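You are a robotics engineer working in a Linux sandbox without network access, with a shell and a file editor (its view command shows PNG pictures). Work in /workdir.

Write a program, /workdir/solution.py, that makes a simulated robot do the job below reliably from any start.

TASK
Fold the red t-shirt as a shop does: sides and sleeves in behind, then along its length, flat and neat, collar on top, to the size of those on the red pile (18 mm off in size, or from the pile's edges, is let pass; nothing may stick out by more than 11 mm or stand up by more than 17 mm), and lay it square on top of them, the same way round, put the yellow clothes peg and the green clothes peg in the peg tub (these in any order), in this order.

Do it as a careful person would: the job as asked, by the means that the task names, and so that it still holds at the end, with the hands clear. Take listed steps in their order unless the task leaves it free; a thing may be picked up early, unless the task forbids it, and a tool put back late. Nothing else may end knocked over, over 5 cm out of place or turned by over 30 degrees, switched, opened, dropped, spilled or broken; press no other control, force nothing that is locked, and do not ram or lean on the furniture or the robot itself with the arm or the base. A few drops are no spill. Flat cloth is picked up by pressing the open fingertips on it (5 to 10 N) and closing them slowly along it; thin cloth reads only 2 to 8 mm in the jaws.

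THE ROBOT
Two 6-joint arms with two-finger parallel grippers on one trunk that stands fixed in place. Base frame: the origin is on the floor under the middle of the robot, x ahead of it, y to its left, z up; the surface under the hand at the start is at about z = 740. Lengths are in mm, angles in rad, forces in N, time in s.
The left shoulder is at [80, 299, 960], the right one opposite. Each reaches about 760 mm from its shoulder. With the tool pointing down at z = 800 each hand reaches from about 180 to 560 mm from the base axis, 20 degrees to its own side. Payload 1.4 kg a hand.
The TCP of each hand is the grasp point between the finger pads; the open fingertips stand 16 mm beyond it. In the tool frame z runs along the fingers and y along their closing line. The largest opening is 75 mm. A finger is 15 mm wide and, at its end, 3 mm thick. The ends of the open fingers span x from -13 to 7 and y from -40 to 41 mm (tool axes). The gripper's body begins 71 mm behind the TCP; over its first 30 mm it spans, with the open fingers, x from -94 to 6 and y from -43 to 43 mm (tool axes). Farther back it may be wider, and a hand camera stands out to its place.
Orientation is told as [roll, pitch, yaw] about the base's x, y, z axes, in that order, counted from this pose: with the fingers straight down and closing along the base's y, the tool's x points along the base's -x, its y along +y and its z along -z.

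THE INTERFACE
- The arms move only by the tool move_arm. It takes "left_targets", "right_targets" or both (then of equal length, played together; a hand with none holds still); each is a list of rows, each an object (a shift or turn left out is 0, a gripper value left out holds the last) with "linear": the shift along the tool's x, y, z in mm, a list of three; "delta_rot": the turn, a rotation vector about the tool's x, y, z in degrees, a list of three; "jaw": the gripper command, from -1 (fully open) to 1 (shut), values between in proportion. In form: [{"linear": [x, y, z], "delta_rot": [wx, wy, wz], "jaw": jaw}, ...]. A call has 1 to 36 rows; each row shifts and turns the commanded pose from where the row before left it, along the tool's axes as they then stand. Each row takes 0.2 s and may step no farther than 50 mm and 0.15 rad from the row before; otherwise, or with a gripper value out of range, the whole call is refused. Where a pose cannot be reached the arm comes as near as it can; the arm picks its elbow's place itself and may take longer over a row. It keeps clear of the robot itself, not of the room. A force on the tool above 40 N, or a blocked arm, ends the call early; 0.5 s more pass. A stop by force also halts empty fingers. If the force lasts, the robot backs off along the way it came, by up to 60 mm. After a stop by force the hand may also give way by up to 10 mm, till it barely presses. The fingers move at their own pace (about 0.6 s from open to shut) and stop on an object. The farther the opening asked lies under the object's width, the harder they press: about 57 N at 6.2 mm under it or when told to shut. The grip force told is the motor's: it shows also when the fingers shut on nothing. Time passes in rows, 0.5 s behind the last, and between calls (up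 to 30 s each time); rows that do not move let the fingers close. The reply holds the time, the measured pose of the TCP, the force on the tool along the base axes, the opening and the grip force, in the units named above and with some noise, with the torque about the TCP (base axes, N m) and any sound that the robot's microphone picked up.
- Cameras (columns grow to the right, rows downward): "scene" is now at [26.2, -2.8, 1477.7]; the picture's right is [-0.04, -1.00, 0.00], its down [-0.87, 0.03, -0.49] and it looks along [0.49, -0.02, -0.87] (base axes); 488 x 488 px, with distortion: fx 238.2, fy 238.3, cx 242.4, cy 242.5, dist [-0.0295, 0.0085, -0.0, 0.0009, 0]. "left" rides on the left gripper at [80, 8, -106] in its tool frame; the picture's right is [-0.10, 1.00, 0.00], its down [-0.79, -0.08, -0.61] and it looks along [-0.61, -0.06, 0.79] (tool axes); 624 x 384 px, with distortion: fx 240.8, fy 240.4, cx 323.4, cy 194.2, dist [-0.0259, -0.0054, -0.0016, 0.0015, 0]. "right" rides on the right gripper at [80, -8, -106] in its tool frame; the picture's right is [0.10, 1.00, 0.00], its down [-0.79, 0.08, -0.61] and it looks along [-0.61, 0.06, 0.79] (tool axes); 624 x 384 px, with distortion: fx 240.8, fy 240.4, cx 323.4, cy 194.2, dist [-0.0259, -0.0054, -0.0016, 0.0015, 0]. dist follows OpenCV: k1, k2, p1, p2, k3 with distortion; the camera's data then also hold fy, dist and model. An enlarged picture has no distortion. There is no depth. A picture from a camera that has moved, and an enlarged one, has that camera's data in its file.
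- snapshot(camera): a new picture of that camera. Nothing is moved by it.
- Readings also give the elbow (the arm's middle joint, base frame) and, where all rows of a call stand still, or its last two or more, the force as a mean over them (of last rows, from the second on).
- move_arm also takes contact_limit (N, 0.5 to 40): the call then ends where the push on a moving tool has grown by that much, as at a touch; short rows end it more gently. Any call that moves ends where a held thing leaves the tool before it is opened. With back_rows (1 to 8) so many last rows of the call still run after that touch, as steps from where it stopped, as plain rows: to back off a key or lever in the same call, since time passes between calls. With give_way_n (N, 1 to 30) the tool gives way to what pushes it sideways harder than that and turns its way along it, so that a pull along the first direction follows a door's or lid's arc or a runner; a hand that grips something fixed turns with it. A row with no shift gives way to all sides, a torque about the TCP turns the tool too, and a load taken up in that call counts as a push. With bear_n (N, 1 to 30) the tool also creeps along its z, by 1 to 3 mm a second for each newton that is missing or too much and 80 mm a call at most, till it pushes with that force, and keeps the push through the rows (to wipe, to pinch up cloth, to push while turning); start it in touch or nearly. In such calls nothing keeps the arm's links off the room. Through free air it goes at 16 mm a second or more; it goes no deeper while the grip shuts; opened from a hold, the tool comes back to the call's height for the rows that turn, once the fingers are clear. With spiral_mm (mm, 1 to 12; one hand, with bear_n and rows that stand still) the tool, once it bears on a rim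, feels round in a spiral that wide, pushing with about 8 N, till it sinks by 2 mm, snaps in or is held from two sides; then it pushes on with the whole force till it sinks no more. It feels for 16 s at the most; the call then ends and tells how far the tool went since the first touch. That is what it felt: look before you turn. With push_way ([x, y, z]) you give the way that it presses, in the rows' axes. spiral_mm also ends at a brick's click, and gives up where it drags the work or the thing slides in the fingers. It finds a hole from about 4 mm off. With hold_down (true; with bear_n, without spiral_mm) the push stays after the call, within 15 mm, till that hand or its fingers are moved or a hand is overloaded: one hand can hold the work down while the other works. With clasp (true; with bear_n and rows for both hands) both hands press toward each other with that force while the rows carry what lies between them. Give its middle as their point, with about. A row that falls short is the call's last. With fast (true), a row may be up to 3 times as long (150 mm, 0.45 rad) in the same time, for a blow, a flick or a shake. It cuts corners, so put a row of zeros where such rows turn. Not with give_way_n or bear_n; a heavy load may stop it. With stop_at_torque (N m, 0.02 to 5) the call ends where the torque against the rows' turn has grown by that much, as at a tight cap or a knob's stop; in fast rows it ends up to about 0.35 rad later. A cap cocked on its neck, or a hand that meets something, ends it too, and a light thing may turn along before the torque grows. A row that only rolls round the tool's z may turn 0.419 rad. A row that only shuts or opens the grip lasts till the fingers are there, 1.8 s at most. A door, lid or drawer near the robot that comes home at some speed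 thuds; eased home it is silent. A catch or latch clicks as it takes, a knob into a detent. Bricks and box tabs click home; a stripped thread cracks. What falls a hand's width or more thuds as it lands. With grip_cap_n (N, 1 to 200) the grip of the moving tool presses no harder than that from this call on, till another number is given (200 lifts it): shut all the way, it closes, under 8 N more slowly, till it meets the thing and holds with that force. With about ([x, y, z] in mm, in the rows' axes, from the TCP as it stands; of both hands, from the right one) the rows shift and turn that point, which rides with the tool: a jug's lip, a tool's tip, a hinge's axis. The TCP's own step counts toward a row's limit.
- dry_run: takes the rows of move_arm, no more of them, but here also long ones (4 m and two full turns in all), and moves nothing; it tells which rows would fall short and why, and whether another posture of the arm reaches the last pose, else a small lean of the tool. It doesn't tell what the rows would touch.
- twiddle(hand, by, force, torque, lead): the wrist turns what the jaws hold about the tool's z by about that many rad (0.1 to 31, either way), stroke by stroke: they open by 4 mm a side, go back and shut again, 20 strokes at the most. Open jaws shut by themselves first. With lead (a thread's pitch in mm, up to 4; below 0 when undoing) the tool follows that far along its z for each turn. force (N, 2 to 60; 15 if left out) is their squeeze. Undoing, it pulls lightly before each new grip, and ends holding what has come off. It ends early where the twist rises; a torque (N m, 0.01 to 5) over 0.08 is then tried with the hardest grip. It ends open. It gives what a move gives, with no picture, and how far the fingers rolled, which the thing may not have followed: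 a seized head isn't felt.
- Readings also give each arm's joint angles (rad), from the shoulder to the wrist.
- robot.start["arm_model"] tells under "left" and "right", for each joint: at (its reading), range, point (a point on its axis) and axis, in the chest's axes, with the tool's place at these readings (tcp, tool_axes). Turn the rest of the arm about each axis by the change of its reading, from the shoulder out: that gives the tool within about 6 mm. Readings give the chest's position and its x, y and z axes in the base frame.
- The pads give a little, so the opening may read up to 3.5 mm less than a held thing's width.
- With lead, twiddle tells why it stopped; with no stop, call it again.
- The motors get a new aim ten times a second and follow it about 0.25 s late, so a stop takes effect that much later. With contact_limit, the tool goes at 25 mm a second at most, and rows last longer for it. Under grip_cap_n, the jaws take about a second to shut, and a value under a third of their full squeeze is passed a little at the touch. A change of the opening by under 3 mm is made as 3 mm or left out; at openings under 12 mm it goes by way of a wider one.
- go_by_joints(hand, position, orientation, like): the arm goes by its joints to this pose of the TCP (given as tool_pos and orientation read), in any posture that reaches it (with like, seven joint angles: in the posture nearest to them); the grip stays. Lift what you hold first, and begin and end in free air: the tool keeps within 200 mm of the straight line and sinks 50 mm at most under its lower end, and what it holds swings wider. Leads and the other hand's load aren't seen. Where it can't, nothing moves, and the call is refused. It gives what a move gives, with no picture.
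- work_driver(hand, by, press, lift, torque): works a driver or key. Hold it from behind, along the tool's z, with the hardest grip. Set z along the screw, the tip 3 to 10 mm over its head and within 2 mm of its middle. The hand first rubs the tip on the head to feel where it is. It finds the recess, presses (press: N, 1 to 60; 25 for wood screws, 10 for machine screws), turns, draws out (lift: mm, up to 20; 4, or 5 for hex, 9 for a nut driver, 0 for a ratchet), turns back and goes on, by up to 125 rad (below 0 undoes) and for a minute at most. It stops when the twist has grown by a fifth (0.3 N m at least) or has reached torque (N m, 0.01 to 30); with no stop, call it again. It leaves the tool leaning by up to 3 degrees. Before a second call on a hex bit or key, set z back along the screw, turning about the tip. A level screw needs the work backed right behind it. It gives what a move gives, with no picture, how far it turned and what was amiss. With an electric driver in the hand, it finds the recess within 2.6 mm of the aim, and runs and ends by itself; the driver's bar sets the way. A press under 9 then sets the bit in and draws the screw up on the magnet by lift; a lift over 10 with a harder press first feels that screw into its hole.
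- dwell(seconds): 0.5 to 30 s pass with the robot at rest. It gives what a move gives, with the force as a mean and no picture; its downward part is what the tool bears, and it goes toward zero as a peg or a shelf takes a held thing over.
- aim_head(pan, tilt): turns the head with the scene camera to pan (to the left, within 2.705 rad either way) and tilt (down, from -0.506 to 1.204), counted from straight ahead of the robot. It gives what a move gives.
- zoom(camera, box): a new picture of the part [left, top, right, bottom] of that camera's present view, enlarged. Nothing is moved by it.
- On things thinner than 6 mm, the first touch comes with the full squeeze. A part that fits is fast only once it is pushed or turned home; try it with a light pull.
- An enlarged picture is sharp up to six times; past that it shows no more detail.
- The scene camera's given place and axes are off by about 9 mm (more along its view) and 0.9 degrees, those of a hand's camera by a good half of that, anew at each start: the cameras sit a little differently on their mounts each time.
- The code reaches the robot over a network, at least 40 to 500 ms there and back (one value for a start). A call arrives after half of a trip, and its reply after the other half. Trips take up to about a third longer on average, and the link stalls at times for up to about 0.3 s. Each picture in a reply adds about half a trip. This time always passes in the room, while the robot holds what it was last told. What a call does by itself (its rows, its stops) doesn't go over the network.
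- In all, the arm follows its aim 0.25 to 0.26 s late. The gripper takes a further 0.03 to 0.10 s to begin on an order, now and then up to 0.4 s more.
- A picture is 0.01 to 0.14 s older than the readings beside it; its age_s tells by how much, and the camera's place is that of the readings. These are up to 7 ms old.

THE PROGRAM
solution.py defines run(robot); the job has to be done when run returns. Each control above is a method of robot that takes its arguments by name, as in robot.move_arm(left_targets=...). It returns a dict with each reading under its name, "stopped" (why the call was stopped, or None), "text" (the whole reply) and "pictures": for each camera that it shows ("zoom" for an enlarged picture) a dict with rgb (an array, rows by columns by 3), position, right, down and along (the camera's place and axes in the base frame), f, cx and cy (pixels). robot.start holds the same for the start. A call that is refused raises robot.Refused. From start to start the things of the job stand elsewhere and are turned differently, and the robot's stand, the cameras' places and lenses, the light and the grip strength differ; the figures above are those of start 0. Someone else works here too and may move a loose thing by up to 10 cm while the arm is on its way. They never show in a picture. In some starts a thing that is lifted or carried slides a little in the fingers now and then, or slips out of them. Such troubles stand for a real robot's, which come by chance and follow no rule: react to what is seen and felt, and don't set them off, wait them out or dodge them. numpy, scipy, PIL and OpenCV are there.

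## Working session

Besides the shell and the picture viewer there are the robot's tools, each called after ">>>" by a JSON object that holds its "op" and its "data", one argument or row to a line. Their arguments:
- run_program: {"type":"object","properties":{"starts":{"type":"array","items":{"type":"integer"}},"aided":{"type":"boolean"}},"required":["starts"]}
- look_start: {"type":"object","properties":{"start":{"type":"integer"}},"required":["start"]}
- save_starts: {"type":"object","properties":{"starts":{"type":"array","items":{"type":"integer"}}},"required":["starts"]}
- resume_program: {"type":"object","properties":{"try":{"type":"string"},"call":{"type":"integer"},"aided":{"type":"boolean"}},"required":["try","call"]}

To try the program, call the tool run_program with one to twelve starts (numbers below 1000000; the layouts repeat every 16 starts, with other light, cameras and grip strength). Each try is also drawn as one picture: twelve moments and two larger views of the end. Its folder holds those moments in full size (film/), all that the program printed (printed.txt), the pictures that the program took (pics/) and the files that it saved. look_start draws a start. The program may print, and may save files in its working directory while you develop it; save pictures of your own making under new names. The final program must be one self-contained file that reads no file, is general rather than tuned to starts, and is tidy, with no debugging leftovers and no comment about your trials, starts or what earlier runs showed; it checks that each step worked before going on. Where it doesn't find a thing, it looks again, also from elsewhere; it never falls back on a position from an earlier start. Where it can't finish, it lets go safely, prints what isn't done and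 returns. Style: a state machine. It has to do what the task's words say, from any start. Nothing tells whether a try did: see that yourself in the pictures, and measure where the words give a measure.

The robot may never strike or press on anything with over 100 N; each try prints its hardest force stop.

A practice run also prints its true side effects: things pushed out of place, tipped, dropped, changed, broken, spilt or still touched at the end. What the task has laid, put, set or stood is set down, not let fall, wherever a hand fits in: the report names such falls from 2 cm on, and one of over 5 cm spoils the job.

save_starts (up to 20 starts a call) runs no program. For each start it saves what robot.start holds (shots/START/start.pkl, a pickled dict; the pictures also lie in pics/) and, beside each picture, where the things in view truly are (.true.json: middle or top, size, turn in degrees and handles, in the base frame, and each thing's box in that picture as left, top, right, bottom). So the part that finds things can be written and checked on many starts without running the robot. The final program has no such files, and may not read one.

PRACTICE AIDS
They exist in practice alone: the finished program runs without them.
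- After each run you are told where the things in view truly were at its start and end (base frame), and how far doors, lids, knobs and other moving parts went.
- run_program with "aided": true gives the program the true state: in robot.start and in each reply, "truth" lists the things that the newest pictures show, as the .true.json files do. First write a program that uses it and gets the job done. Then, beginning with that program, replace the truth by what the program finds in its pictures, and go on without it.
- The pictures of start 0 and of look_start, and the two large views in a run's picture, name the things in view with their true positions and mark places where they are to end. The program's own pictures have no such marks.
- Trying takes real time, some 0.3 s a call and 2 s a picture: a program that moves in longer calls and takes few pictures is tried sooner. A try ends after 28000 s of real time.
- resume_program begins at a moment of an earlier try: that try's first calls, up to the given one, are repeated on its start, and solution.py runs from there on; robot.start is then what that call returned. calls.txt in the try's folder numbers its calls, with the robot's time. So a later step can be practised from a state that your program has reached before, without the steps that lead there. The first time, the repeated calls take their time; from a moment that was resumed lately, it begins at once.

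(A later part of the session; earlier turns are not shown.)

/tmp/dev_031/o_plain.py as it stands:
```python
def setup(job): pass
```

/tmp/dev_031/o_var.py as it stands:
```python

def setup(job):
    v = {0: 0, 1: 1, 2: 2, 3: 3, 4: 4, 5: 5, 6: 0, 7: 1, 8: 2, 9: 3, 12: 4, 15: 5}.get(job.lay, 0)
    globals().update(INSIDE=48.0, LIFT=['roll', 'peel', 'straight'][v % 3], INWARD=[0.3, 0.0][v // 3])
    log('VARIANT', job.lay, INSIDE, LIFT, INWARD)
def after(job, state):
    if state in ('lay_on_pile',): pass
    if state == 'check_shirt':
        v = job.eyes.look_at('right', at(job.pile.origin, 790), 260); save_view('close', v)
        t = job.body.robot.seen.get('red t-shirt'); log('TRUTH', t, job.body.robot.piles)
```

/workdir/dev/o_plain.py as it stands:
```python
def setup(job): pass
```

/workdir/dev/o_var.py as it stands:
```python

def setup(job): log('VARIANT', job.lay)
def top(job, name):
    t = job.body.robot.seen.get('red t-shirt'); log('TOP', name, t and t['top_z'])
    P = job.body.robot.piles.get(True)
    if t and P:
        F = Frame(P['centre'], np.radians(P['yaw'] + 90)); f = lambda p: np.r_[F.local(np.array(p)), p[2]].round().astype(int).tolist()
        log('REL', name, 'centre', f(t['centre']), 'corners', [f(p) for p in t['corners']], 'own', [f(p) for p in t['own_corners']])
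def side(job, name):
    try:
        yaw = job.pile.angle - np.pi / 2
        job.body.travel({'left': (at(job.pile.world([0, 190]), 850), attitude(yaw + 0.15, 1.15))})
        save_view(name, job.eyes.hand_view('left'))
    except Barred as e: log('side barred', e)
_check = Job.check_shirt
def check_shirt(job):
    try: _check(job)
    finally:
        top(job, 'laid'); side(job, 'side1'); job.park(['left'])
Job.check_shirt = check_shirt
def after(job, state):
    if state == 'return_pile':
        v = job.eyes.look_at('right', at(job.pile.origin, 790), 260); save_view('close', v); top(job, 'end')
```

```bash
cd /workdir; wc -l dev/f*.py dev/o_var.py dev/o_plain.py; cat dev/f1_core.py
```

```text
  717 dev/f1_core.py
  223 dev/f2_see.py
  345 dev/f3_hands.py
  432 dev/f4_job.py
   26 dev/fake.py
   23 dev/o_var.py
    1 dev/o_plain.py
 1767 total
"""Folds the red t-shirt, lays it on the pile, then puts the two clothes pegs in the tub."""
from functools import partial
from itertools import islice, product, takewhile

import cv2
import numpy as np
from scipy.optimize import least_squares
from scipy.spatial import cKDTree
from scipy.spatial.transform import Rotation

# Lengths are in mm, angles in rad, forces in N.
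TABLE = 740.0
CLOTH = TABLE + 2.5
SIDES, SIGNS = ("left", "right"), (1, -1)
UP = np.array([0.0, 0.0, 1.0])


class Trouble(Exception):
    """A step did not work."""


class Barred(Trouble):
    """A move was not begun, since an arm could not have made it."""


# ---------------------------------------------------------------- geometry

def unit(v):
    v = np.asarray(v, float)
    return v / np.linalg.norm(v)


def heading(angle):
    return np.array([np.cos(angle), np.sin(angle)])


def bearing(v):
    return float(np.arctan2(v[1], v[0]))


def wrap(angle):
    return (angle + np.pi) % (2 * np.pi) - np.pi


def at(xy, z):
    return np.array([xy[0], xy[1], z], float)


def skew(a):
    return np.array([[0, -a[2], a[1]], [a[2], 0, -a[0]], [-a[1], a[0], 0]], float)


def turn(vector):
    return cv2.Rodrigues(np.asarray(vector, float))[0]


def turn_vector(matrix):
    return Rotation.from_matrix(matrix).as_rotvec()


def dot(a, b):
    return (a * b).sum(axis=-1)


def cross(a, b):
    return a[..., [1, 2, 0]] * b[..., [2, 0, 1]] - a[..., [2, 0, 1]] * b[..., [1, 2, 0]]


def attitude(yaw, pitch=0.0, lean=0.0):
    """Tool axes: the hand camera faces `yaw`; the fingers are tipped that way by `pitch`, and to its left by `lean`."""
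    return turn([0, 0, yaw]) @ turn([lean, 0, 0]) @ turn([0, -pitch, 0]) @ np.diag([-1.0, 1.0, -1.0])


def spun(tool, angle):
    return turn(angle * UP) @ tool


def tipped(tool, way):
    """The tool with its fingers tipped toward a level direction, by that vector's length."""
    return turn([way[1], -way[0], 0]) @ tool


def upright(tool, slack):
    """The tool, tipped back till its fingers point down to within an angle."""
    axis = cross(tool[:, 2], -UP)
    tilt = np.arccos(np.clip(-tool[2, 2], -1, 1))
    return turn(unit(axis) * (tilt - slack)) @ tool if tilt > slack else tool


def facing(tool):
    """The yaw and the pitch of an attitude."""
    return bearing(tool[:, 1]) - np.pi / 2, float(np.arctan2(-tool[2, 0], -tool[2, 2]))


def swing(a, b, t):
    """The attitude at fraction t of the way from attitude a to attitude b."""
    return a @ turn(t * turn_vector(a.T @ b))


def blend(a, b, t):
    """The pose at fraction t of the way from pose a to pose b."""
    return a[0] + t * (b[0] - a[0]), swing(a[1], b[1], t)


def stride(a, b):
    return np.linalg.norm(b[0] - a[0]), np.linalg.norm(turn_vector(a[1].T @ b[1]))


class Frame:
    """A place and a direction on the table; u runs along the direction and v to its left."""

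    def __init__(self, origin, angle):
        self.origin, self.angle = np.array(origin[:2], float), float(angle)
        self.axes = np.array([heading(angle), heading(angle + np.pi / 2)])

    def world(self, uv):
        return np.asarray(uv, float) @ self.axes + self.origin

    def local(self, xy):
        return (np.asarray(xy, float)[..., :2] - self.origin) @ self.axes.T

    def place(self, frame):
        """Where a frame lies that is given in this one's terms."""
        return Frame(self.world(frame.origin), self.angle + frame.angle)

    def relate(self, frame):
        """A frame in this one's terms."""
        return Frame(self.local(frame.origin), wrap(frame.angle - self.angle))


def distance(a, b):
    return float(np.linalg.norm(a.origin - b.origin))


def rectangle(length, width):
    return np.array([[1, 1], [1, -1], [-1, -1], [-1, 1]]) * [length / 2, width / 2]


def room(frame, size, points):
    """How far the nearest of some points lies outside a rectangle centred on a frame."""
    gaps = np.abs(frame.local(np.atleast_2d(points))) - np.divide(size, 2)
    return float((np.linalg.norm(np.maximum(gaps, 0), axis=1) + np.minimum(gaps.max(axis=1), 0)).min())


def fractions(count):
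    return np.arange(1, count + 1) / count


def resample(knots, step):
    """Rows at even steps along a line of knots; the first three columns count as the place."""
    knots = np.array(knots, float)
    lengths = np.r_[0, np.cumsum(np.linalg.norm(np.diff(knots[:, :3], axis=0), axis=1) + 1e-6)]
    marks = lengths[-1] * fractions(int(lengths[-1] / step) + 1)
    return np.stack([np.interp(marks, lengths, column) for column in knots.T], axis=1)


# ---------------------------------------------------------------- arms

JOINTS = [0, 1, 3, 4, 5, 6]
FRICTION = np.radians([0.4, 0.3, 0.92, 0.95, 0.78, 0.74])
SHOULDER_FRICTION = np.radians([0, 0.12, 0, 0, 0, 0])
STIFFNESS = np.array([80.0, 80.0, 80.0, 10.0, 10.0, 10.0])
FLEX = np.array([0.06, 0.15, 0.55])
TIP = np.array([0.0, 0.0, 16.0])
OPEN = 75.0
PLATE = np.array([169.0, 512.0, 841.0])   # the front, half width and top of the robot's base plate
HAND_PARTS = np.array([[80, 0, -106, 23], [6, 62, -75, 8], [6, -62, -75, 8], [-94, 62, -75, 8], [-94, -62, -75, 8]])
TURNS = np.array(list(product(np.arange(-8, 9) * 0.07, repeat=3)))
SHOULDER_OUT, UPPER_ARM, FOREARM, FOREARM_BENT, WRIST, HAND, HAND_BENT = 20.0, 264.0, 252.3, 0.2404, 74.0, 182.4, 44.0


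def off_plate(points):
    return np.maximum((points - PLATE).max(axis=-1), -points[..., 1] - PLATE[1])


class Arm:
    """One arm: its joints as read and as commanded, and how its true pose differs from the readings."""

    def __init__(self, side, start):
        model = start["arm_model"][side]
        chest = np.array(start["chest position"])
        self.side = side
        self.zero = np.array(model["at"])[JOINTS]
        self.points = np.array(model["point"])[JOINTS] + chest
        self.axes = np.array([unit(model["axis"][j]) for j in JOINTS])
        self.skews = [(skew(a), skew(a) @ skew(a)) for a in self.axes]
        self.limits = np.array(model["range"])[JOINTS] + [0.07, -0.07]
        self.limits[2, 0] = FOREARM_BENT + 0.3
        self.tcp = np.array(model["tcp"]) + chest
        self.tool = Rotation.from_matrix(np.array(model["tool_axes"]).T).as_matrix()
        self.base = self.points[0, :2]
        self.offset, self.flex = np.zeros(6), FLEX.copy()
        picture = start["pictures"][side]
        self.eye = self.tool.T @ (picture["position"] - self.tcp)
        self.eye_axes = self.tool.T @ camera_axes(picture)
        self.opening = OPEN
        self.read(start)
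        self.rest()

    def read(self, reply):
        self.joints = np.array(reply[self.side + "_joint angles"])[JOINTS]
        self.width = reply[self.side + "_width"]
        self.force = np.array(reply[self.side + "_wrist_force"])

    def rest(self):
        """Takes the arm's present readings for what it was last told."""
        self.aim, self.command = self.joints, self.chain(self.joints)[:2]

    def chain(self, q):
        """TCP, tool axes, joint points and joint axes of the rigid arm."""
        spin, shift = np.eye(3), np.zeros(3)
        points, axes = np.empty((6, 3)), np.empty((6, 3))
        for j, angle in enumerate(q - self.zero):
            points[j], axes[j] = spin @ self.points[j] + shift, spin @ self.axes[j]
            spin = spin @ (np.eye(3) + np.sin(angle) * self.skews[j][0] + (1 - np.cos(angle)) * self.skews[j][1])
            shift = points[j] - spin @ self.points[j]
        return spin @ self.tcp + shift, spin @ self.tool, points, axes

    def unchain(self, point, tools):
        """Elbow-up joint angles of the rigid arm that put the fingertips at a point, for each of some attitudes."""
        x, z, sign = tools[..., 0], tools[..., 2], self.axes[0, 2]
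        wrist = point - HAND_BENT * x - HAND * z - at(self.base, self.points[1, 2])
        facing = np.arctan2(wrist[:, 1], wrist[:, 0])
        out = np.c_[np.cos(facing), np.sin(facing), np.zeros(len(x))]
        tilt = np.arctan2(dot(z, out), -z[:, 2])
        level = -np.cos(tilt)[:, None] * out - np.sin(tilt)[:, None] * UP
        far, high = dot(wrist, out) - SHOULDER_OUT - WRIST * np.sin(tilt), wrist[:, 2] + WRIST * np.cos(tilt)
        elbow = np.arccos(np.clip((far ** 2 + high ** 2 - UPPER_ARM ** 2 - FOREARM ** 2)
                                  / (2 * UPPER_ARM * FOREARM), -1, 1))
        shoulder = np.arctan2(far, high) - np.arctan2(FOREARM * np.sin(elbow), UPPER_ARM + FOREARM * np.cos(elbow))
        return np.c_[sign * facing, shoulder, elbow + FOREARM_BENT, np.pi - tilt - shoulder - elbow - FOREARM_BENT,
                     np.pi / 2 - sign * np.arcsin(dot(z, cross(UP, out))),
                     sign * np.arctan2(dot(x, cross(z, level)), dot(x, level))]

    def weight(self, q):
        """Torque of the arm's own weight about the shoulder, elbow and wrist, in N m."""
        tcp, tool, points, axes = self.chain(q)
        centres = np.array([(points[1] + points[2]) / 2, (points[2] + points[3]) / 2, points[3], points[4],
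                            tcp + tool @ [-35, 0, -100]])
        masses = np.array([1.2, 1.0, 0.45, 0.4, 0.8]) * 9.81e-3
        return np.array([masses[j - 1:] @ cross(centres[j - 1:] - points[j], -UP) @ axes[j] for j in (1, 2, 3)])

    def bend(self, q):
        """True joint angles less the read ones."""
        return self.offset + np.radians(np.r_[0, self.flex * self.weight(q), 0, 0])

    def friction(self, q):
        """How far a turning joint trails its command."""
        return FRICTION + SHOULDER_FRICTION * abs(self.weight(q)[0])

    def give(self, q, force):
        """How far the soft joints must be commanded beyond q for the fingertips to press with a force."""
        tcp, tool, points, axes = self.chain(q)
        return cross(axes, tcp + tool @ TIP - points) @ force / 1000 / STIFFNESS

    def clears_plate(self, q):
        """Whether the hand's camera and body, commanded to q, stay off the robot's base plate."""
        tcp, tool = self.chain(q)[:2]
        return bool((off_plate(tcp + HAND_PARTS[:, :3] @ tool.T) > HAND_PARTS[:, 3]).all())

    def pose(self, q=None):
        """True pose of the point between the fingertips, at the present joint readings unless others are given."""
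        q = self.joints if q is None else q
        tcp, tool = self.chain(q + self.bend(q))[:2]
        return tcp + tool @ TIP, tool

    def goal(self):
        return self.pose(self.aim)

    def outward(self, point):
        return bearing(point[:2] - self.base)

    def range_to(self, point):
        return float(np.linalg.norm(point[:2] - self.base))

    def holds(self, least=1.0):
        """Whether the fingers were told to shut and have something between them."""
        return self.opening == 0 and self.width >= least

    def first_of(self, point, tools):
        """Joint readings for the first of some attitudes that the arm's joints and the base plate allow at a point."""
        angles = self.unchain(point, tools)
        parts = point + (HAND_PARTS[:, :3] - TIP) @ tools.transpose(0, 2, 1)
        chosen = angles[0]
        for _ in range(2):
            readings = angles - self.bend(chosen)
            (tcp, tool), (tip, true_tool) = self.chain(chosen)[:2], self.pose(chosen)
            gaps = off_plate(tcp + ((parts - tip) @ true_tool + TIP) @ tool.T)
            good = ((readings > self.limits[:, 0]) & (readings < self.limits[:, 1])).all(axis=1)
            good &= (angles[:, 2] > self.limits[2, 0]) & (gaps > HAND_PARTS[:, 3] + 3).all(axis=1)
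            if not good.any():
                return None
            chosen = readings[np.argmax(good)]
        return chosen

    def solve(self, pose, yield_by=0.0):
        """Joint readings that bring the fingertips to a pose, or None.

        The hand turns away from the attitude as far as it must, by yield_by at most; it rather tips outward or inward.
        """
        point, tool = pose
        q = self.first_of(point, tool[None])
        if q is not None or not yield_by:
            return q
        tips = np.outer(np.arange(0.015, yield_by, 0.015), [1, -1]).ravel()
        others = TURNS[np.linalg.norm(TURNS, axis=1) < yield_by]
        turns = np.vstack([tips[:, None] * at(heading(self.outward(point) - np.pi / 2), 0), others])
        order = np.argsort(np.r_[np.abs(tips), 1.4 * np.linalg.norm(others, axis=1) + 0.05])
        return self.first_of(point, Rotation.from_rotvec(turns[order]).as_matrix() @ tool)

    def reach(self, pose, yield_by=0.0):
        q = self.solve(pose, yield_by)
        if q is None:
            raise Barred(f"the {self.side} hand cannot reach {np.round(pose[0])}")
        return q


class Body:
    """Moves the arms along true poses, making up for the joints' friction."""

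    def __init__(self, robot):
        self.robot = robot
        self.arms = {side: Arm(side, robot.start) for side in SIDES}

    def take(self, reply):
        for arm in self.arms.values():
            arm.read(reply)
        return reply

    def wait(self, seconds):
        return self.take(self.robot.dwell(seconds=seconds))

    def send(self, tracks, widths=None, **options):
        """Commands joint tracks of equal length as rows, with an opening for each row if given."""
        poses = {s: [self.arms[s].command] + [self.arms[s].chain(q)[:2] for q in tracks[s]] for s in tracks}
        rows, reached = {s: [] for s in tracks}, {s: [] for s in tracks}
        for i in range(len(next(iter(tracks.values())))):
            strides = [stride(poses[s][i], poses[s][i + 1]) for s in tracks]
            parts = int(max(max(length / 49, angle / 0.147) for length, angle in strides)) + 1
            for s in tracks:
                before = poses[s][i]
                for k in range(1, parts + 1):
                    after = blend(poses[s][i], poses[s][i + 1], k / parts)
                    row = step_row(before, after)
                    if widths and s in widths:
                        row["jaw"] = jaw(widths[s][i])
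                    rows[s].append(row)
                    reached[s].append(after)
                    before = after
        total = len(next(iter(rows.values())))
        for first in range(0, total, 36):
            targets = {s + "_targets": rows[s][first:first + 36] for s in tracks}
            verdict = self.robot.dry_run(**targets)["text"]
            if "fall short" in verdict:
                if not first:
                    raise Barred(verdict)
                for s in tracks:
                    self.arms[s].aim = self.arms[s].joints
                raise Trouble(verdict)
            reply = self.take(self.robot.move_arm(**targets, **options))
            for s in tracks:
                self.arms[s].command = reached[s][min(first + 36, total) - 1]
                if widths and s in widths:
                    self.arms[s].opening = widths[s][-1]
< truncated lines 374-438 >
...s})["text"]

    def grip(self, sides, opening, **options):
        """Sets the opening of some hands and leaves the arms as they are."""
        for side in sides:
            self.arms[side].opening = opening
        return self.take(self.robot.move_arm(**{s + "_targets": [{"jaw": jaw(opening)}] for s in sides}, **options))


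def step_row(before, after):
    return {"linear": (before[1].T @ (after[0] - before[0])).tolist(),
            "delta_rot": np.degrees(turn_vector(before[1].T @ after[1])).tolist()}


def jaw(width):
    return float(np.clip(1 - 2 * width / OPEN, -1, 1))


# ---------------------------------------------------------------- cameras

def camera_axes(picture):
    return Rotation.from_matrix(np.array([picture["right"], picture["down"], picture["along"]]).T).as_matrix()


class View:
    """A picture with the true place and axes of its camera."""

    def __init__(self, picture, place, axes):
        self.rgb, self.place, self.axes = picture["rgb"], place, axes
        self.focus = np.array([picture["f"], picture.get("fy", picture["f"])], float)
        self.centre = np.array([picture["cx"], picture["cy"]], float)
        self.lens = np.array(picture.get("dist", np.zeros(5)), float)

    def project(self, points):
        local = (np.asarray(points, float) - self.place) @ self.axes
        depth = np.maximum(local[..., 2], 1e-3)
        x, y = local[..., 0] / depth, local[..., 1] / depth
        k1, k2, p1, p2, k3 = self.lens
        r = np.minimum(x * x + y * y, 3.0)
        gain = 1 + r * (k1 + r * (k2 + r * k3))
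        bent = np.stack([x * gain + 2 * p1 * x * y + p2 * (r + 2 * x * x),
                         y * gain + p1 * (r + 2 * y * y) + 2 * p2 * x * y], -1)
        return bent * self.focus + self.centre

    def sights(self, pixels):
        """Lines of sight in the camera's own axes."""
        flat = ((np.asarray(pixels, float).reshape(-1, 2) - self.centre) / self.focus)[:, None]
        flat = cv2.undistortPointsIter(flat, np.eye(3), self.lens, None, None, (3, 20, 1e-7))[:, 0]
        return np.c_[flat, np.ones(len(flat))]

    def onto(self, pixels, z):
        rays = self.sights(pixels) @ self.axes.T
        return self.place[:2] + rays[:, :2] * ((z - self.place[2]) / np.minimum(rays[:, 2], -1e-3))[:, None]

    def plan(self, frame, us, vs, z):
        """The picture as seen from above on the level z: rows are the u and columns the v of a frame."""
        grid = frame.world(np.stack(np.meshgrid(us, vs, indexing="ij"), -1))
        pixels = self.project(np.dstack([grid, np.full(grid.shape[:2], z)])).astype(np.float32)
        return cv2.remap(self.rgb, pixels[..., 0], pixels[..., 1], cv2.INTER_LINEAR)


def channels(rgb, blur=0.7):
    return cv2.split(cv2.GaussianBlur(rgb.astype(np.float32), (0, 0), blur))


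def is_red(rgb):
    r, g, b = channels(rgb)
    return (g < 0.62 * r) & (b < 0.62 * r) & (b > 0.45 * g) & (r > 45)


def red_edges(rgb):
    """Pixels, to a fraction, where red meets something lighter."""
    r, g, _ = channels(rgb)
    level = g - 0.65 * r
    dark = cv2.dilate((r < 70).astype(np.uint8), np.ones((3, 3))) > 0
    found = []
    for down, right in ((1, 0), (0, 1)):
        a, b = level[:level.shape[0] - down, :level.shape[1] - right], level[down:, right:]
        rows, cols = np.nonzero((a * b < 0) & (np.abs(a - b) > 5) & ~dark[:a.shape[0], :a.shape[1]])
        t = a[rows, cols] / (a[rows, cols] - b[rows, cols])
        found.append(np.c_[cols + t * right, rows + t * down])
    return np.vstack(found)


# ---------------------------------------------------------------- the shirt's pattern and calibration on it

# u runs from the hem to the collar, v from the middle to one side.
HALF_SHIRT = np.array([[0, 182], [295, 182], [281, 220], [379, 281], [388, 274.5], [429, 206], [457, 152],
                       [487, 73], [499, 57], [488, 35]], float)
SHIRT = np.vstack([HALF_SHIRT, [[483.5, 0]], HALF_SHIRT[::-1] * [1, -1]])
PRINT = np.array([[291, -42.5], [291, 42.5], [377, 42.5], [377, -42.5]])
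FINGER_ENDS = np.array([[3.2, -38.6, 16.0], [3.2, 38.6, 16.0]])


class Outline:
    """Closed lines on the table, as close points with their normals."""

    def __init__(self, polygons, keep=None):
        points, normals = [], []
        for polygon in polygons:
            for a, b in zip(polygon, np.roll(polygon, -1, axis=0)):
                count = int(np.linalg.norm(b - a) / 1.5) + 1
                points.append(a + (b - a) * (np.arange(count)[:, None] + 0.5) / count)
                normals.append(np.tile(unit(b - a)[::-1] * [1, -1], (count, 1)))
        self.points, self.normals = np.vstack(points), np.vstack(normals)
        if keep:
            kept = keep(*self.points.T)
            self.points, self.normals = self.points[kept], self.normals[kept]
        self.tree = cKDTree(self.points)


def register(view, outline, pivot, spread, scales, start=None):
    """The shift and the turn about a pivot that make a camera see the cloth's edges on an outline.

    Returns them (mm, degrees), the number of edge pixels that fit, and the information matrix.
    """
    pixels = red_edges(view.rgb)
    x = np.zeros(6) if start is None else np.array(start, float)
    if len(pixels) < 30:
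        return x, 0, np.zeros((6, 6))
    sights = view.sights(pixels) @ view.axes.T
    prior = np.diag(np.repeat(spread, 3) ** -2.0)
    for scale in scales:
        spin = turn(np.radians(x[3:]))
        place, rays = pivot + spin @ (view.place - pivot) + x[:3], sights @ spin.T
        rays = rays[rays[:, 2] < -0.15]
        spots = place + rays * ((CLOTH - place[2]) / rays[:, 2])[:, None]
        gap, nearest = outline.tree.query(spots[:, :2])
        normals = outline.normals[nearest]
        planes = np.c_[normals, -(normals * rays[:, :2]).sum(axis=1) / rays[:, 2]]
        per_mm = view.focus[0] * rays[:, 2] / (CLOTH - place[2]) / np.linalg.norm(planes, axis=1)
        errors = ((spots[:, :2] - outline.points[nearest]) * normals).sum(axis=1) * per_mm
        slopes = np.c_[planes, np.radians(cross(spots - pivot - x[:3], planes))] * per_mm[:, None]
        weights = (gap * per_mm < 5 * scale) / (scale ** 2 + errors ** 2) / 12
        information = (slopes.T * weights) @ slopes
        x = x - np.linalg.solve(information + prior, (slopes.T * weights) @ errors + prior @ x)
    return x, int((gap * per_mm < 1.5).sum()), information


COARSE = [25, 20, 16, 12, 10, 8, 6, 5, 4, 3, 2, 2, 1.5, 1, 1, 0.8, 0.8]


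def finger_pixels(pictures, expected):
    """Where the two open fingertips show in a hand camera: the tops of what stays dark in all its pictures."""
    light = np.percentile([p["rgb"].max(axis=2) for p in pictures], 75, axis=0).astype(np.float32)
    found = []
    for u, v in np.round(expected).astype(int):
        patch = cv2.resize(light[v - 30:v + 45, u - 30:u + 30], None, fx=4, fy=4, interpolation=cv2.INTER_LINEAR)
        dark = patch < (np.percentile(patch, 4) + np.median(patch[:60])) / 2
        count, labels, stats, _ = cv2.connectedComponentsWithStats(dark.astype(np.uint8))
        if count < 2:
            return expected
        rows, cols = np.nonzero(labels == 1 + np.argmax(stats[1:, cv2.CC_STAT_AREA]))
        top = rows < rows.min() + 8
        found.append([u - 30 + (cols[top].mean() - 1.5) / 4, v - 30 + (rows.min() - 2) / 4])
    return np.array(found)


class Eyes:
    """The cameras, and the calibration that puts them and the two arms in one frame."""

    def __init__(self, body):
        self.body, self.robot = body, body.robot
        self.shift, self.spin = np.zeros(3), np.eye(3)
        self.whole = None

    def scene_view(self, picture):
        axes = camera_axes(picture)
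        return View(picture, picture["position"] + axes @ self.shift, axes @ self.spin)

    def aim(self, pan, tilt):
        self.body.take(self.robot.aim_head(pan=pan, tilt=tilt))
        return self.scene()

    def scene(self):
        self.whole = self.scene_view(self.robot.snapshot(camera="scene")["pictures"]["scene"])
        return self.whole

    def close_up(self, points, margin=30.0):
        """An enlarged scene picture of the part of the table that holds some points."""
        corners = [at(p + np.array(d) * margin, z) for p in np.asarray(points, float)[:, :2]
                   for d in ((1, 1), (1, -1), (-1, 1), (-1, -1)) for z in (TABLE, TABLE + 50)]
        pixels = self.whole.project(corners)
        size = np.array(self.whole.rgb.shape[1::-1]) - 1
        half = min(max(np.ptp(pixels, axis=0).max() / 2, 42), size.min() / 2)
        middle = np.clip((pixels.min(axis=0) + pixels.max(axis=0)) / 2, half, size - half)
        box = [int(v) for v in np.r_[middle - half, middle + half]]
        return self.scene_view(self.robot.zoom(camera="scene", box=box)["pictures"]["zoom"])

    def hand_picture(self, side):
        return self.robot.snapshot(camera=side)["pictures"][side]

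    def hand_view(self, side, picture=None, joints=None):
        arm = self.body.arms[side]
        tip, tool = arm.pose(joints)
        picture = self.hand_picture(side) if picture is None else picture
        return View(picture, tip + tool @ (arm.eye - TIP), tool @ arm.eye_axes)

    def look_at(self, side, point, depth):
        """Takes a hand to where its camera has a point clear of the fingers, and returns that view."""
        arm = self.body.arms[side]
        tool = attitude(arm.outward(point), np.clip((arm.range_to(point) - 370) / 400, -0.3, 0.6))
        self.body.travel({side: (point - tool @ (arm.eye - TIP + [-0.28 * depth, 0, depth]), tool)})
        return self.hand_view(side)

    def fit_scene(self, view, shirt):
        """Corrects the scene camera so that it sees the flat shirt at a given place."""
        outline = Outline([shirt.world(SHIRT), shirt.world(PRINT)])
        x, fitting, _ = register(view, outline, view.place, (10.0, 1.0), COARSE)
        given = view.axes @ self.spin.T
        self.shift = self.shift + given.T @ x[:3]
        view.place, view.axes = view.place + x[:3], turn(np.radians(x[3:])) @ view.axes
        self.spin = given.T @ view.axes
        return fitting

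    def fit_mount(self, side, pictures):
        """Places a hand camera by where it sees its own open fingertips."""
        arm = self.body.arms[side]
        view = View(pictures[0], arm.eye, arm.eye_axes)
        rays = view.sights(finger_pixels(pictures, view.project(FINGER_ENDS))) @ arm.eye_axes.T
        depths = np.linalg.lstsq(np.c_[-rays[0], rays[1]], FINGER_ENDS[1] - FINGER_ENDS[0], rcond=None)[0]
        eye = FINGER_ENDS.mean(axis=0) - (rays * depths[:, None]).mean(axis=0)
        if np.linalg.norm(eye - arm.eye) < 32:
            arm.eye = eye

    def fit_arms(self, shots, shirt):
        """Fits the joints' errors and the shirt's place to hand pictures of the flat shirt.

        shots holds (side, joint readings, picture). Returns the shirt's place and each picture's misfit in mm.
        """
        arms, seen = self.body.arms, shirt
        mounts = {side: (arm.eye.copy(), arm.eye_axes.copy()) for side, arm in arms.items()}
        spread = np.r_[[1.0, 1.5, 1.5, 2.5, 2.5, 2.5], [0.06, 0.2, 0.5], [0.6] * 3]
        spread = np.r_[spread, spread, 15.0, 15.0, 1.0]
        x, scatter = np.zeros(27), np.diag([1.8] * 3 + [0.3] * 3) ** 2
        for wide in (True, False, False):
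            outline, equations = Outline([shirt.world(SHIRT), shirt.world(PRINT)]), []
            for side, joints, picture in shots:
                arm, view = arms[side], self.hand_view(side, picture, joints)
                tip, tool = arm.pose(joints)
                starts = [np.zeros(6)] + ([np.r_[0, 0, 0, 4 * d] for d in np.vstack([np.eye(3), -np.eye(3)])] * wide)
                fits = [register(view, outline, tip, (15.0, 4.0), COARSE[0 if wide else 4:], s) for s in starts]
                change, fitting, information = max(fits, key=lambda fit: fit[1])
                _, _, points, axes = arm.chain(joints + arm.bend(joints))
                by_joint = np.c_[np.radians(cross(axes, tip - points)), axes].T
                slopes, first = np.zeros((6, 27)), 12 * SIDES.index(side)
                slopes[:, first:first + 12] = np.c_[by_joint, by_joint[:, 1:4] * arm.weight(joints),
                                                    np.vstack([np.zeros((3, 3)), tool])]
                slopes[:2, 24:26] = -np.eye(2)
                slopes[:, 26] = -np.r_[np.radians(cross(UP, tip - at(shirt.origin, 0))), UP]
                noise = np.linalg.inv(information + 1e-4 * np.eye(6)) + scatter * (1 if fitting > 150 else 100)
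                equations.append((np.linalg.inv(np.linalg.cholesky(noise)), slopes, change + slopes @ x))
            trust = np.ones(len(equations))
            for _ in range(8):
                rows = np.vstack([t * w @ s for t, (w, s, _) in zip(trust, equations)] + [np.diag(1 / spread)])
                sides = np.concatenate([t * w @ c for t, (w, _, c) in zip(trust, equations)] + [np.zeros(27)])
                x = np.linalg.lstsq(rows, sides, rcond=None)[0]
                trust = np.array([(1 + np.sum((w @ (s @ x - c)) ** 2) / 12) ** -0.5 for w, s, c in equations])
            for side, values in zip(SIDES, x[:24].reshape(2, 12)):
                arm, spin = arms[side], turn(np.radians(values[9:]))
                arm.offset, arm.flex = np.radians(values[:6]), FLEX + values[6:9]
                arm.eye, arm.eye_axes = TIP + spin @ (mounts[side][0] - TIP), spin @ mounts[side][1]
            shirt = Frame(seen.origin + x[24:26], seen.angle + np.radians(x[26]))
        return shirt, np.array([np.linalg.norm((s @ x - c)[:3]) for _, s, c in equations])


def survey_poses(arm, shirt, corner, far_corner, count):
    """Varied poses over a part of the table from which the hand's camera sees much of the shirt's outline."""
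    chance = np.random.default_rng(7)
    marks = Outline([shirt.world(SHIRT), shirt.world(PRINT)]).points[::12]
    marks = np.c_[marks, np.full(len(marks), CLOTH)]
    poses = []
    for k in range(count):
        share = np.array([k * 0.618 % 1, (k + 0.5) / count])
        point = at(corner + share * np.subtract(far_corner, corner), TABLE + (280 if k % 4 == 2 else 100))
        options = []
        for _ in range(6):
            yaw = arm.outward(point) + chance.uniform(-1.3, 1.3)
            q = arm.solve((point, attitude(yaw, *chance.uniform(-0.2, 0.2, 2))), 0.75)
            if q is not None:
                tool = arm.pose(q)[1]
                local = (marks - point - tool @ (arm.eye - TIP)) @ tool @ arm.eye_axes
                flat = local[:, :2] / np.maximum(local[:, 2:], 1)
                seen = flat[(np.abs(flat[:, 0]) < 1.2) & (flat[:, 1] > -0.72) & (flat[:, 1] < -0.05)]
                if len(seen) > 8:
                    options.append((np.linalg.det(np.cov(seen.T)) * len(seen), (point, tool)))
        if options:
            poses.append(max(options, key=lambda option: option[0])[1])
    return sorted(poses, key=lambda pose: bearing(-pose[1][:2, 0]))
```

```bash
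cd /workdir; cat dev/f2_see.py
```

```text
# ---------------------------------------------------------------- finding things

TUB, PEG, PILE = (135.0, 100.0), (80.0, 23.0), (244.0, 215.0)
TUB_FLOOR, TUB_RIM, PILE_TOP = TABLE + 4, TABLE + 40, TABLE + 41
PEGS = ("green", "yellow")
GRID, CELL = Frame((120, -950), 0), 1.5
COLOURS = {
    "yellow": lambda r, g, b: (b < 0.58 * g) & (g > 0.6 * r) & (g < 1.05 * r) & (r > 45),
    "print": lambda r, g, b: (b < 0.68 * g) & (g > 0.6 * r) & (g < 1.05 * r) & (r > 45),
    "green": lambda r, g, b: (g > 1.22 * tint(r, g) * r + 2) & (g > 1.1 * b) & (g > 30),
    "blue": lambda r, g, b: (b > 1.35 * r) & (b > 1.1 * g) & (b > 30),
}

# A shirt of the pile from above, about its middle: the collar end, the print and the lettering.
PILE_MARKS = Outline([
    np.array([[60, 103], [80, 105], [89, 100], [94, 91], [110, 91], [114, 25], [110, 24], [108, -26], [116, -46],
              [106, -56], [103, -89], [100, -95], [93, -95], [88, -105], [60, -106]], float),
    np.array([[-3, 44.5], [-82.5, 40], [-83.5, -37.5], [-2.5, -35]]),
    np.array([[-95.5, 60], [-125, 60], [-125, -54], [-96, -54]]),
], lambda u, v: (u > 62) | ((u < 0) & (u > -98)))
STRIP_LENGTH, PRINT_TO_COLLAR = 489.0, 155.0
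PILE_PRINT = np.array([-43.0, 3.0])
PILE_LEVEL, LOAD_LEVEL = PILE_TOP - 9, PILE_TOP + 26   # the print of its top shirt, and of one more laid on it


def tint(r, g):
    """The ratio of green to red on the pale parts of a picture."""
    pale = (g > 0.8 * r) & (g > 80)
    return float(np.median(g[pale] / (r[pale] + 1))) if pale.any() else 1.0


def rim(frame, size):
    """Points round a rectangle centred on a frame."""
    return Outline([frame.world(rectangle(*size))]).points[::6]


def table_plan(view, z):
    return view.plan(GRID, np.arange(0, 750, CELL), np.arange(0, 1550, CELL), z)


def contours(mask):
    """The outlines of a mask's patches on the table plan, the largest first."""
    lines, links = cv2.findContours(mask.astype(np.uint8), cv2.RETR_CCOMP, cv2.CHAIN_APPROX_NONE)
    outer = [line for i, line in enumerate(lines) if links[0, i, 3] < 0]
    return [GRID.world(line[:, 0, ::-1] * CELL) for line in sorted(outer, key=cv2.contourArea, reverse=True)[:12]]


def patches(view, colour, z):
    """The patches of a colour on the level z: the frame, size and outline of each, and the share of red round it.

    What lies outside the picture counts as red.
    """
    plan = table_plan(view, z)
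    red = is_red(plan) | ~plan.any(axis=2)
    mask = cv2.morphologyEx(COLOURS[colour](*channels(plan)).astype(np.uint8), cv2.MORPH_CLOSE,
                            cv2.getStructuringElement(cv2.MORPH_ELLIPSE, (9, 9)))
    for points in contours(cv2.morphologyEx(mask, cv2.MORPH_OPEN, np.ones((3, 3)))):
        centre, size, angle = cv2.minAreaRect(points.astype(np.float32))
        frame, size = Frame(centre, np.radians(angle) + (size[1] > size[0]) * np.pi / 2), np.sort(size)[::-1] + CELL
        around = np.clip(GRID.local(rim(frame, size + 16)) / CELL, 0, np.array(red.shape) - 1).astype(int)
        yield frame, size, red[tuple(around.T)].mean(), points


def find_peg(view, colour):
    """The place of a peg, with u along it, or None."""
    for frame, (length, width), red, points in patches(view, colour, TABLE + 9):
        steep = np.linalg.norm(frame.origin - view.place[:2]) < 2.5 * (view.place[2] - TABLE)
        if steep and 58 < length < 108 and 12 < width < 44 and (colour != "yellow" or red < 0.35):
            moments = cv2.moments(points.astype(np.float32))
            return Frame(frame.origin, np.arctan2(2 * moments["mu11"], moments["mu20"] - moments["mu02"]) / 2)
    return None


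def find_tub(view):
    """The place of the tub, with u along it, or None. The sides away from the camera show the bare rim."""
    for frame, size, _, _ in patches(view, "blue", TUB_RIM):
        for turned, extents in ((0, size), (np.pi / 2, size[::-1])):
            box, extra = Frame(frame.origin, frame.angle + turned), extents - TUB
            camera = box.local(view.place)
            wall = np.maximum(np.abs(camera) - np.divide(TUB, 2), 0) * 40 / (view.place[2] - TABLE)
            if (extra > -14).all() and (extra < wall + 12).all():
                return Frame(box.world(-np.sign(camera) * np.clip(extra, 0, wall) / 2), box.angle)
    return None


def find_prints(view, z):
    """The outlines of the shirts' square prints on the level z."""
    return [points for _, size, red, points in patches(view, "print", z) if size[0] < 110 and size[1] > 62 and red > 0.5]


def fit_pattern(view, outline, guess, reach=80, turns=0.6, z=CLOTH):
    """The frame, near a guess, in which the cloth's edges lie on an outline; and the share of that which is seen."""
    cell, centre = 3.0, outline.points.mean(axis=0)
    half = int(np.linalg.norm(outline.points - centre, axis=1).max() / cell) + 6
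    span = np.arange(-half - int(reach / cell), half + int(reach / cell) + 1) * cell
    plan = view.plan(Frame(guess.world(centre), 0), span, span, z)
    red = is_red(plan)
    signs = (red * 1.0 - (~red & (plan[..., 0] > 90))).astype(np.float32)
    best = (-np.inf, guess)
    for angle in guess.angle + np.arange(-turns, turns + 0.01, 0.04):
        weights = np.zeros((2 * half + 1,) * 2, np.float32)
        for gap in (-12, -8, -4, 4, 8, 12):
            cells = np.round(Frame((0, 0), angle).world(outline.points - centre + gap * outline.normals) / cell)
            weights[tuple(cells.astype(int).T + half)] = np.sign(gap)
        _, score, _, (col, row) = cv2.minMaxLoc(cv2.matchTemplate(signs, weights, cv2.TM_CCORR))
        middle = guess.world(centre) + span[[row + half, col + half]]
        best = max(best, (score / np.abs(weights).sum(), Frame(middle - Frame((0, 0), angle).world(centre), angle)),
                   key=lambda fit: fit[0])
    frame, pixels = best[1], red_edges(view.rgb)
    if len(pixels) < 30:
        return frame, 0.0
    edges = view.onto(pixels, z)
    tree, marks, normals = cKDTree(edges), outline.points[::3], outline.normals[::3]
    for scale in (4, 3, 3, 2, 2, 2):
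        gap, nearest = tree.query(frame.world(marks))
        errors = dot(frame.local(edges[nearest]) - marks, normals)
        slopes = np.c_[normals, marks[:, 0] * normals[:, 1] - marks[:, 1] * normals[:, 0]]
        weighted = slopes.T / ((1.5 * scale) ** 2 + gap ** 2) * (gap < 5 * scale)
        change = np.linalg.solve(weighted @ slopes + 1e-6 * np.eye(3), weighted @ errors)
        frame = Frame(frame.world(change[:2]), frame.angle + change[2])
    return frame, float(np.mean(gap < 5))


def find_flat_shirt(view):
    """The place of the spread shirt (origin in the middle of the hem, u toward the collar), or None."""
    cell, reach = 6.0, 60
    xs, ys = np.arange(-100, 1100, cell), np.arange(-1000, 700, cell)
    red = is_red(view.plan(Frame((0, 0), 0), xs, ys, CLOTH)).astype(np.float32)
    best = (0.0, None)
    for angle in np.radians(np.arange(-180, 180, 4)):
        shape = np.zeros((2 * reach + 1,) * 2, np.float32)
        corners = Frame((0, 0), angle).world(SHIRT - [250, 0]) / cell + reach
        cv2.fillPoly(shape, [np.round(corners[:, ::-1]).astype(np.int32)], 1.0)
        weights = 1.5 * shape - 0.5 * cv2.dilate(shape, np.ones((9, 9)))
        _, score, _, (col, row) = cv2.minMaxLoc(cv2.matchTemplate(red, weights, cv2.TM_CCORR))
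        middle = np.array([xs[row + reach], ys[col + reach]])
        best = max(best, (score / shape.sum(), Frame(middle - 250 * heading(angle), angle)), key=lambda b: b[0])
    return best[1] if best[0] > 0.7 else None


def find_pile(view, shirt):
    """The place of the pile's top shirt (origin in its middle, u toward the collar), or None."""
    for mark in find_prints(view, PILE_LEVEL):
        if abs(shirt.local(mark.mean(axis=0))[1]) > 130:
            frame, share = fit_pattern(view, PILE_MARKS, Frame(mark.mean(axis=0) - PILE_PRINT, 0), 60, 0.8, PILE_LEVEL)
            log('pile share', round(share, 2))  # DEV
            if share > 0.6:
                return frame
    return None


def find_load(view, pile):
    """The outline, in the pile's terms, of the print of the shirt that was laid on it, or None."""
    for mark in find_prints(view, LOAD_LEVEL):
        if room(pile, PILE, mark.mean(axis=0)) < 0:
            return Outline([cv2.approxPolyDP(pile.local(mark).astype(np.float32), 1.6, True)[:, 0]])
    return None


def find_loaded_pile(view, load, guess):
    """The place of the pile, by the print of the shirt that was laid on it, or None."""
    shift = Frame((0, 0), guess.angle).world(load.points.mean(axis=0))
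    for middle in [mark.mean(axis=0) - shift for mark in find_prints(view, LOAD_LEVEL)] + [guess.origin]:
        frame, share = fit_pattern(view, load, Frame(middle, guess.angle), 60, 0.6, LOAD_LEVEL)
        log('load share', round(share, 2))  # DEV
        if share > 0.7:
            return frame
    return None


def cloth_outline(view, z, pile=None):
    """Points round the largest red patch on the level z, leaving out the pile if its place is given."""
    red = is_red(table_plan(view, z)).astype(np.uint8)
    if pile is not None:
        box = [at(corner, level) for corner in pile.world(rectangle(*np.add(PILE, 12))) for level in (TABLE, PILE_TOP)]
        cells = np.round(GRID.local(view.onto(view.project(box), z)) / CELL).astype(np.int32)
        cv2.fillConvexPoly(red, cv2.convexHull(cells[:, ::-1].copy()), 0)
    red = cv2.morphologyEx(red, cv2.MORPH_OPEN, np.ones((3, 3)))
    found = contours(cv2.morphologyEx(red, cv2.MORPH_CLOSE, np.ones((3, 3))))
    if not found:
        raise Trouble("the shirt is not in view")
    return found[0]


def border(points, start, end, sign):
    """The straight line v = offset + slope * u along one side of an outline, between two values of u."""
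    us = np.arange(start, end, 6.0)
    near = np.abs(points[:, 0] - us[:, None]) < 3
    seen = near.any(axis=1)
    if seen.sum() < 5:
        raise Trouble("an edge of the shirt is not in view")
    us, vs = us[seen], sign * np.where(near, sign * points[:, 1], -np.inf).max(axis=1)[seen]
    weights = np.ones(len(us))
    for _ in range(10):
        slope, offset = np.polyfit(us, vs, 1, w=weights)
        weights = (1 + ((vs - offset - slope * us) / 3) ** 2) ** -0.5
    return np.array([offset, slope])


class Strip:
    """The shirt with its sides folded in. Its frame lies in the middle of the hem, with u toward the collar.

    The collar's u is reckoned from the outline, from the print and from the hem; the middle value counts.
    """

    def __init__(self, view, guess, pile):
        outline = cloth_outline(view, TABLE + 5, pile)
        left, right = (border(guess.local(outline), 30, 440, sign) for sign in SIGNS)
        offset, slope = (left + right) / 2
        frame = guess.place(Frame((0, offset), np.arctan(slope)))
        self.frame = frame.place(Frame((border(frame.local(outline)[:, ::-1], -85, 85, -1)[0], 0), 0))
        self.outline = self.frame.local(outline)
        self.length = self.outline[:, 0].max()
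        self.widths = np.array([(left - right) @ [1, u] for u in (30, 440)])
        prints = [self.frame.local(mark.mean(axis=0)) for mark in find_prints(view, TABLE + 5)]
        log('prints', prints)  # DEV
        self.collar = np.median([self.length, STRIP_LENGTH] + [u + PRINT_TO_COLLAR for u, v in prints if abs(v) < 60])

    def edges(self, u):
        """The v of the left and the right edge."""
        return np.array([border(self.outline, u - 45, u + 45, sign) @ [1, u] for sign in SIGNS])
```

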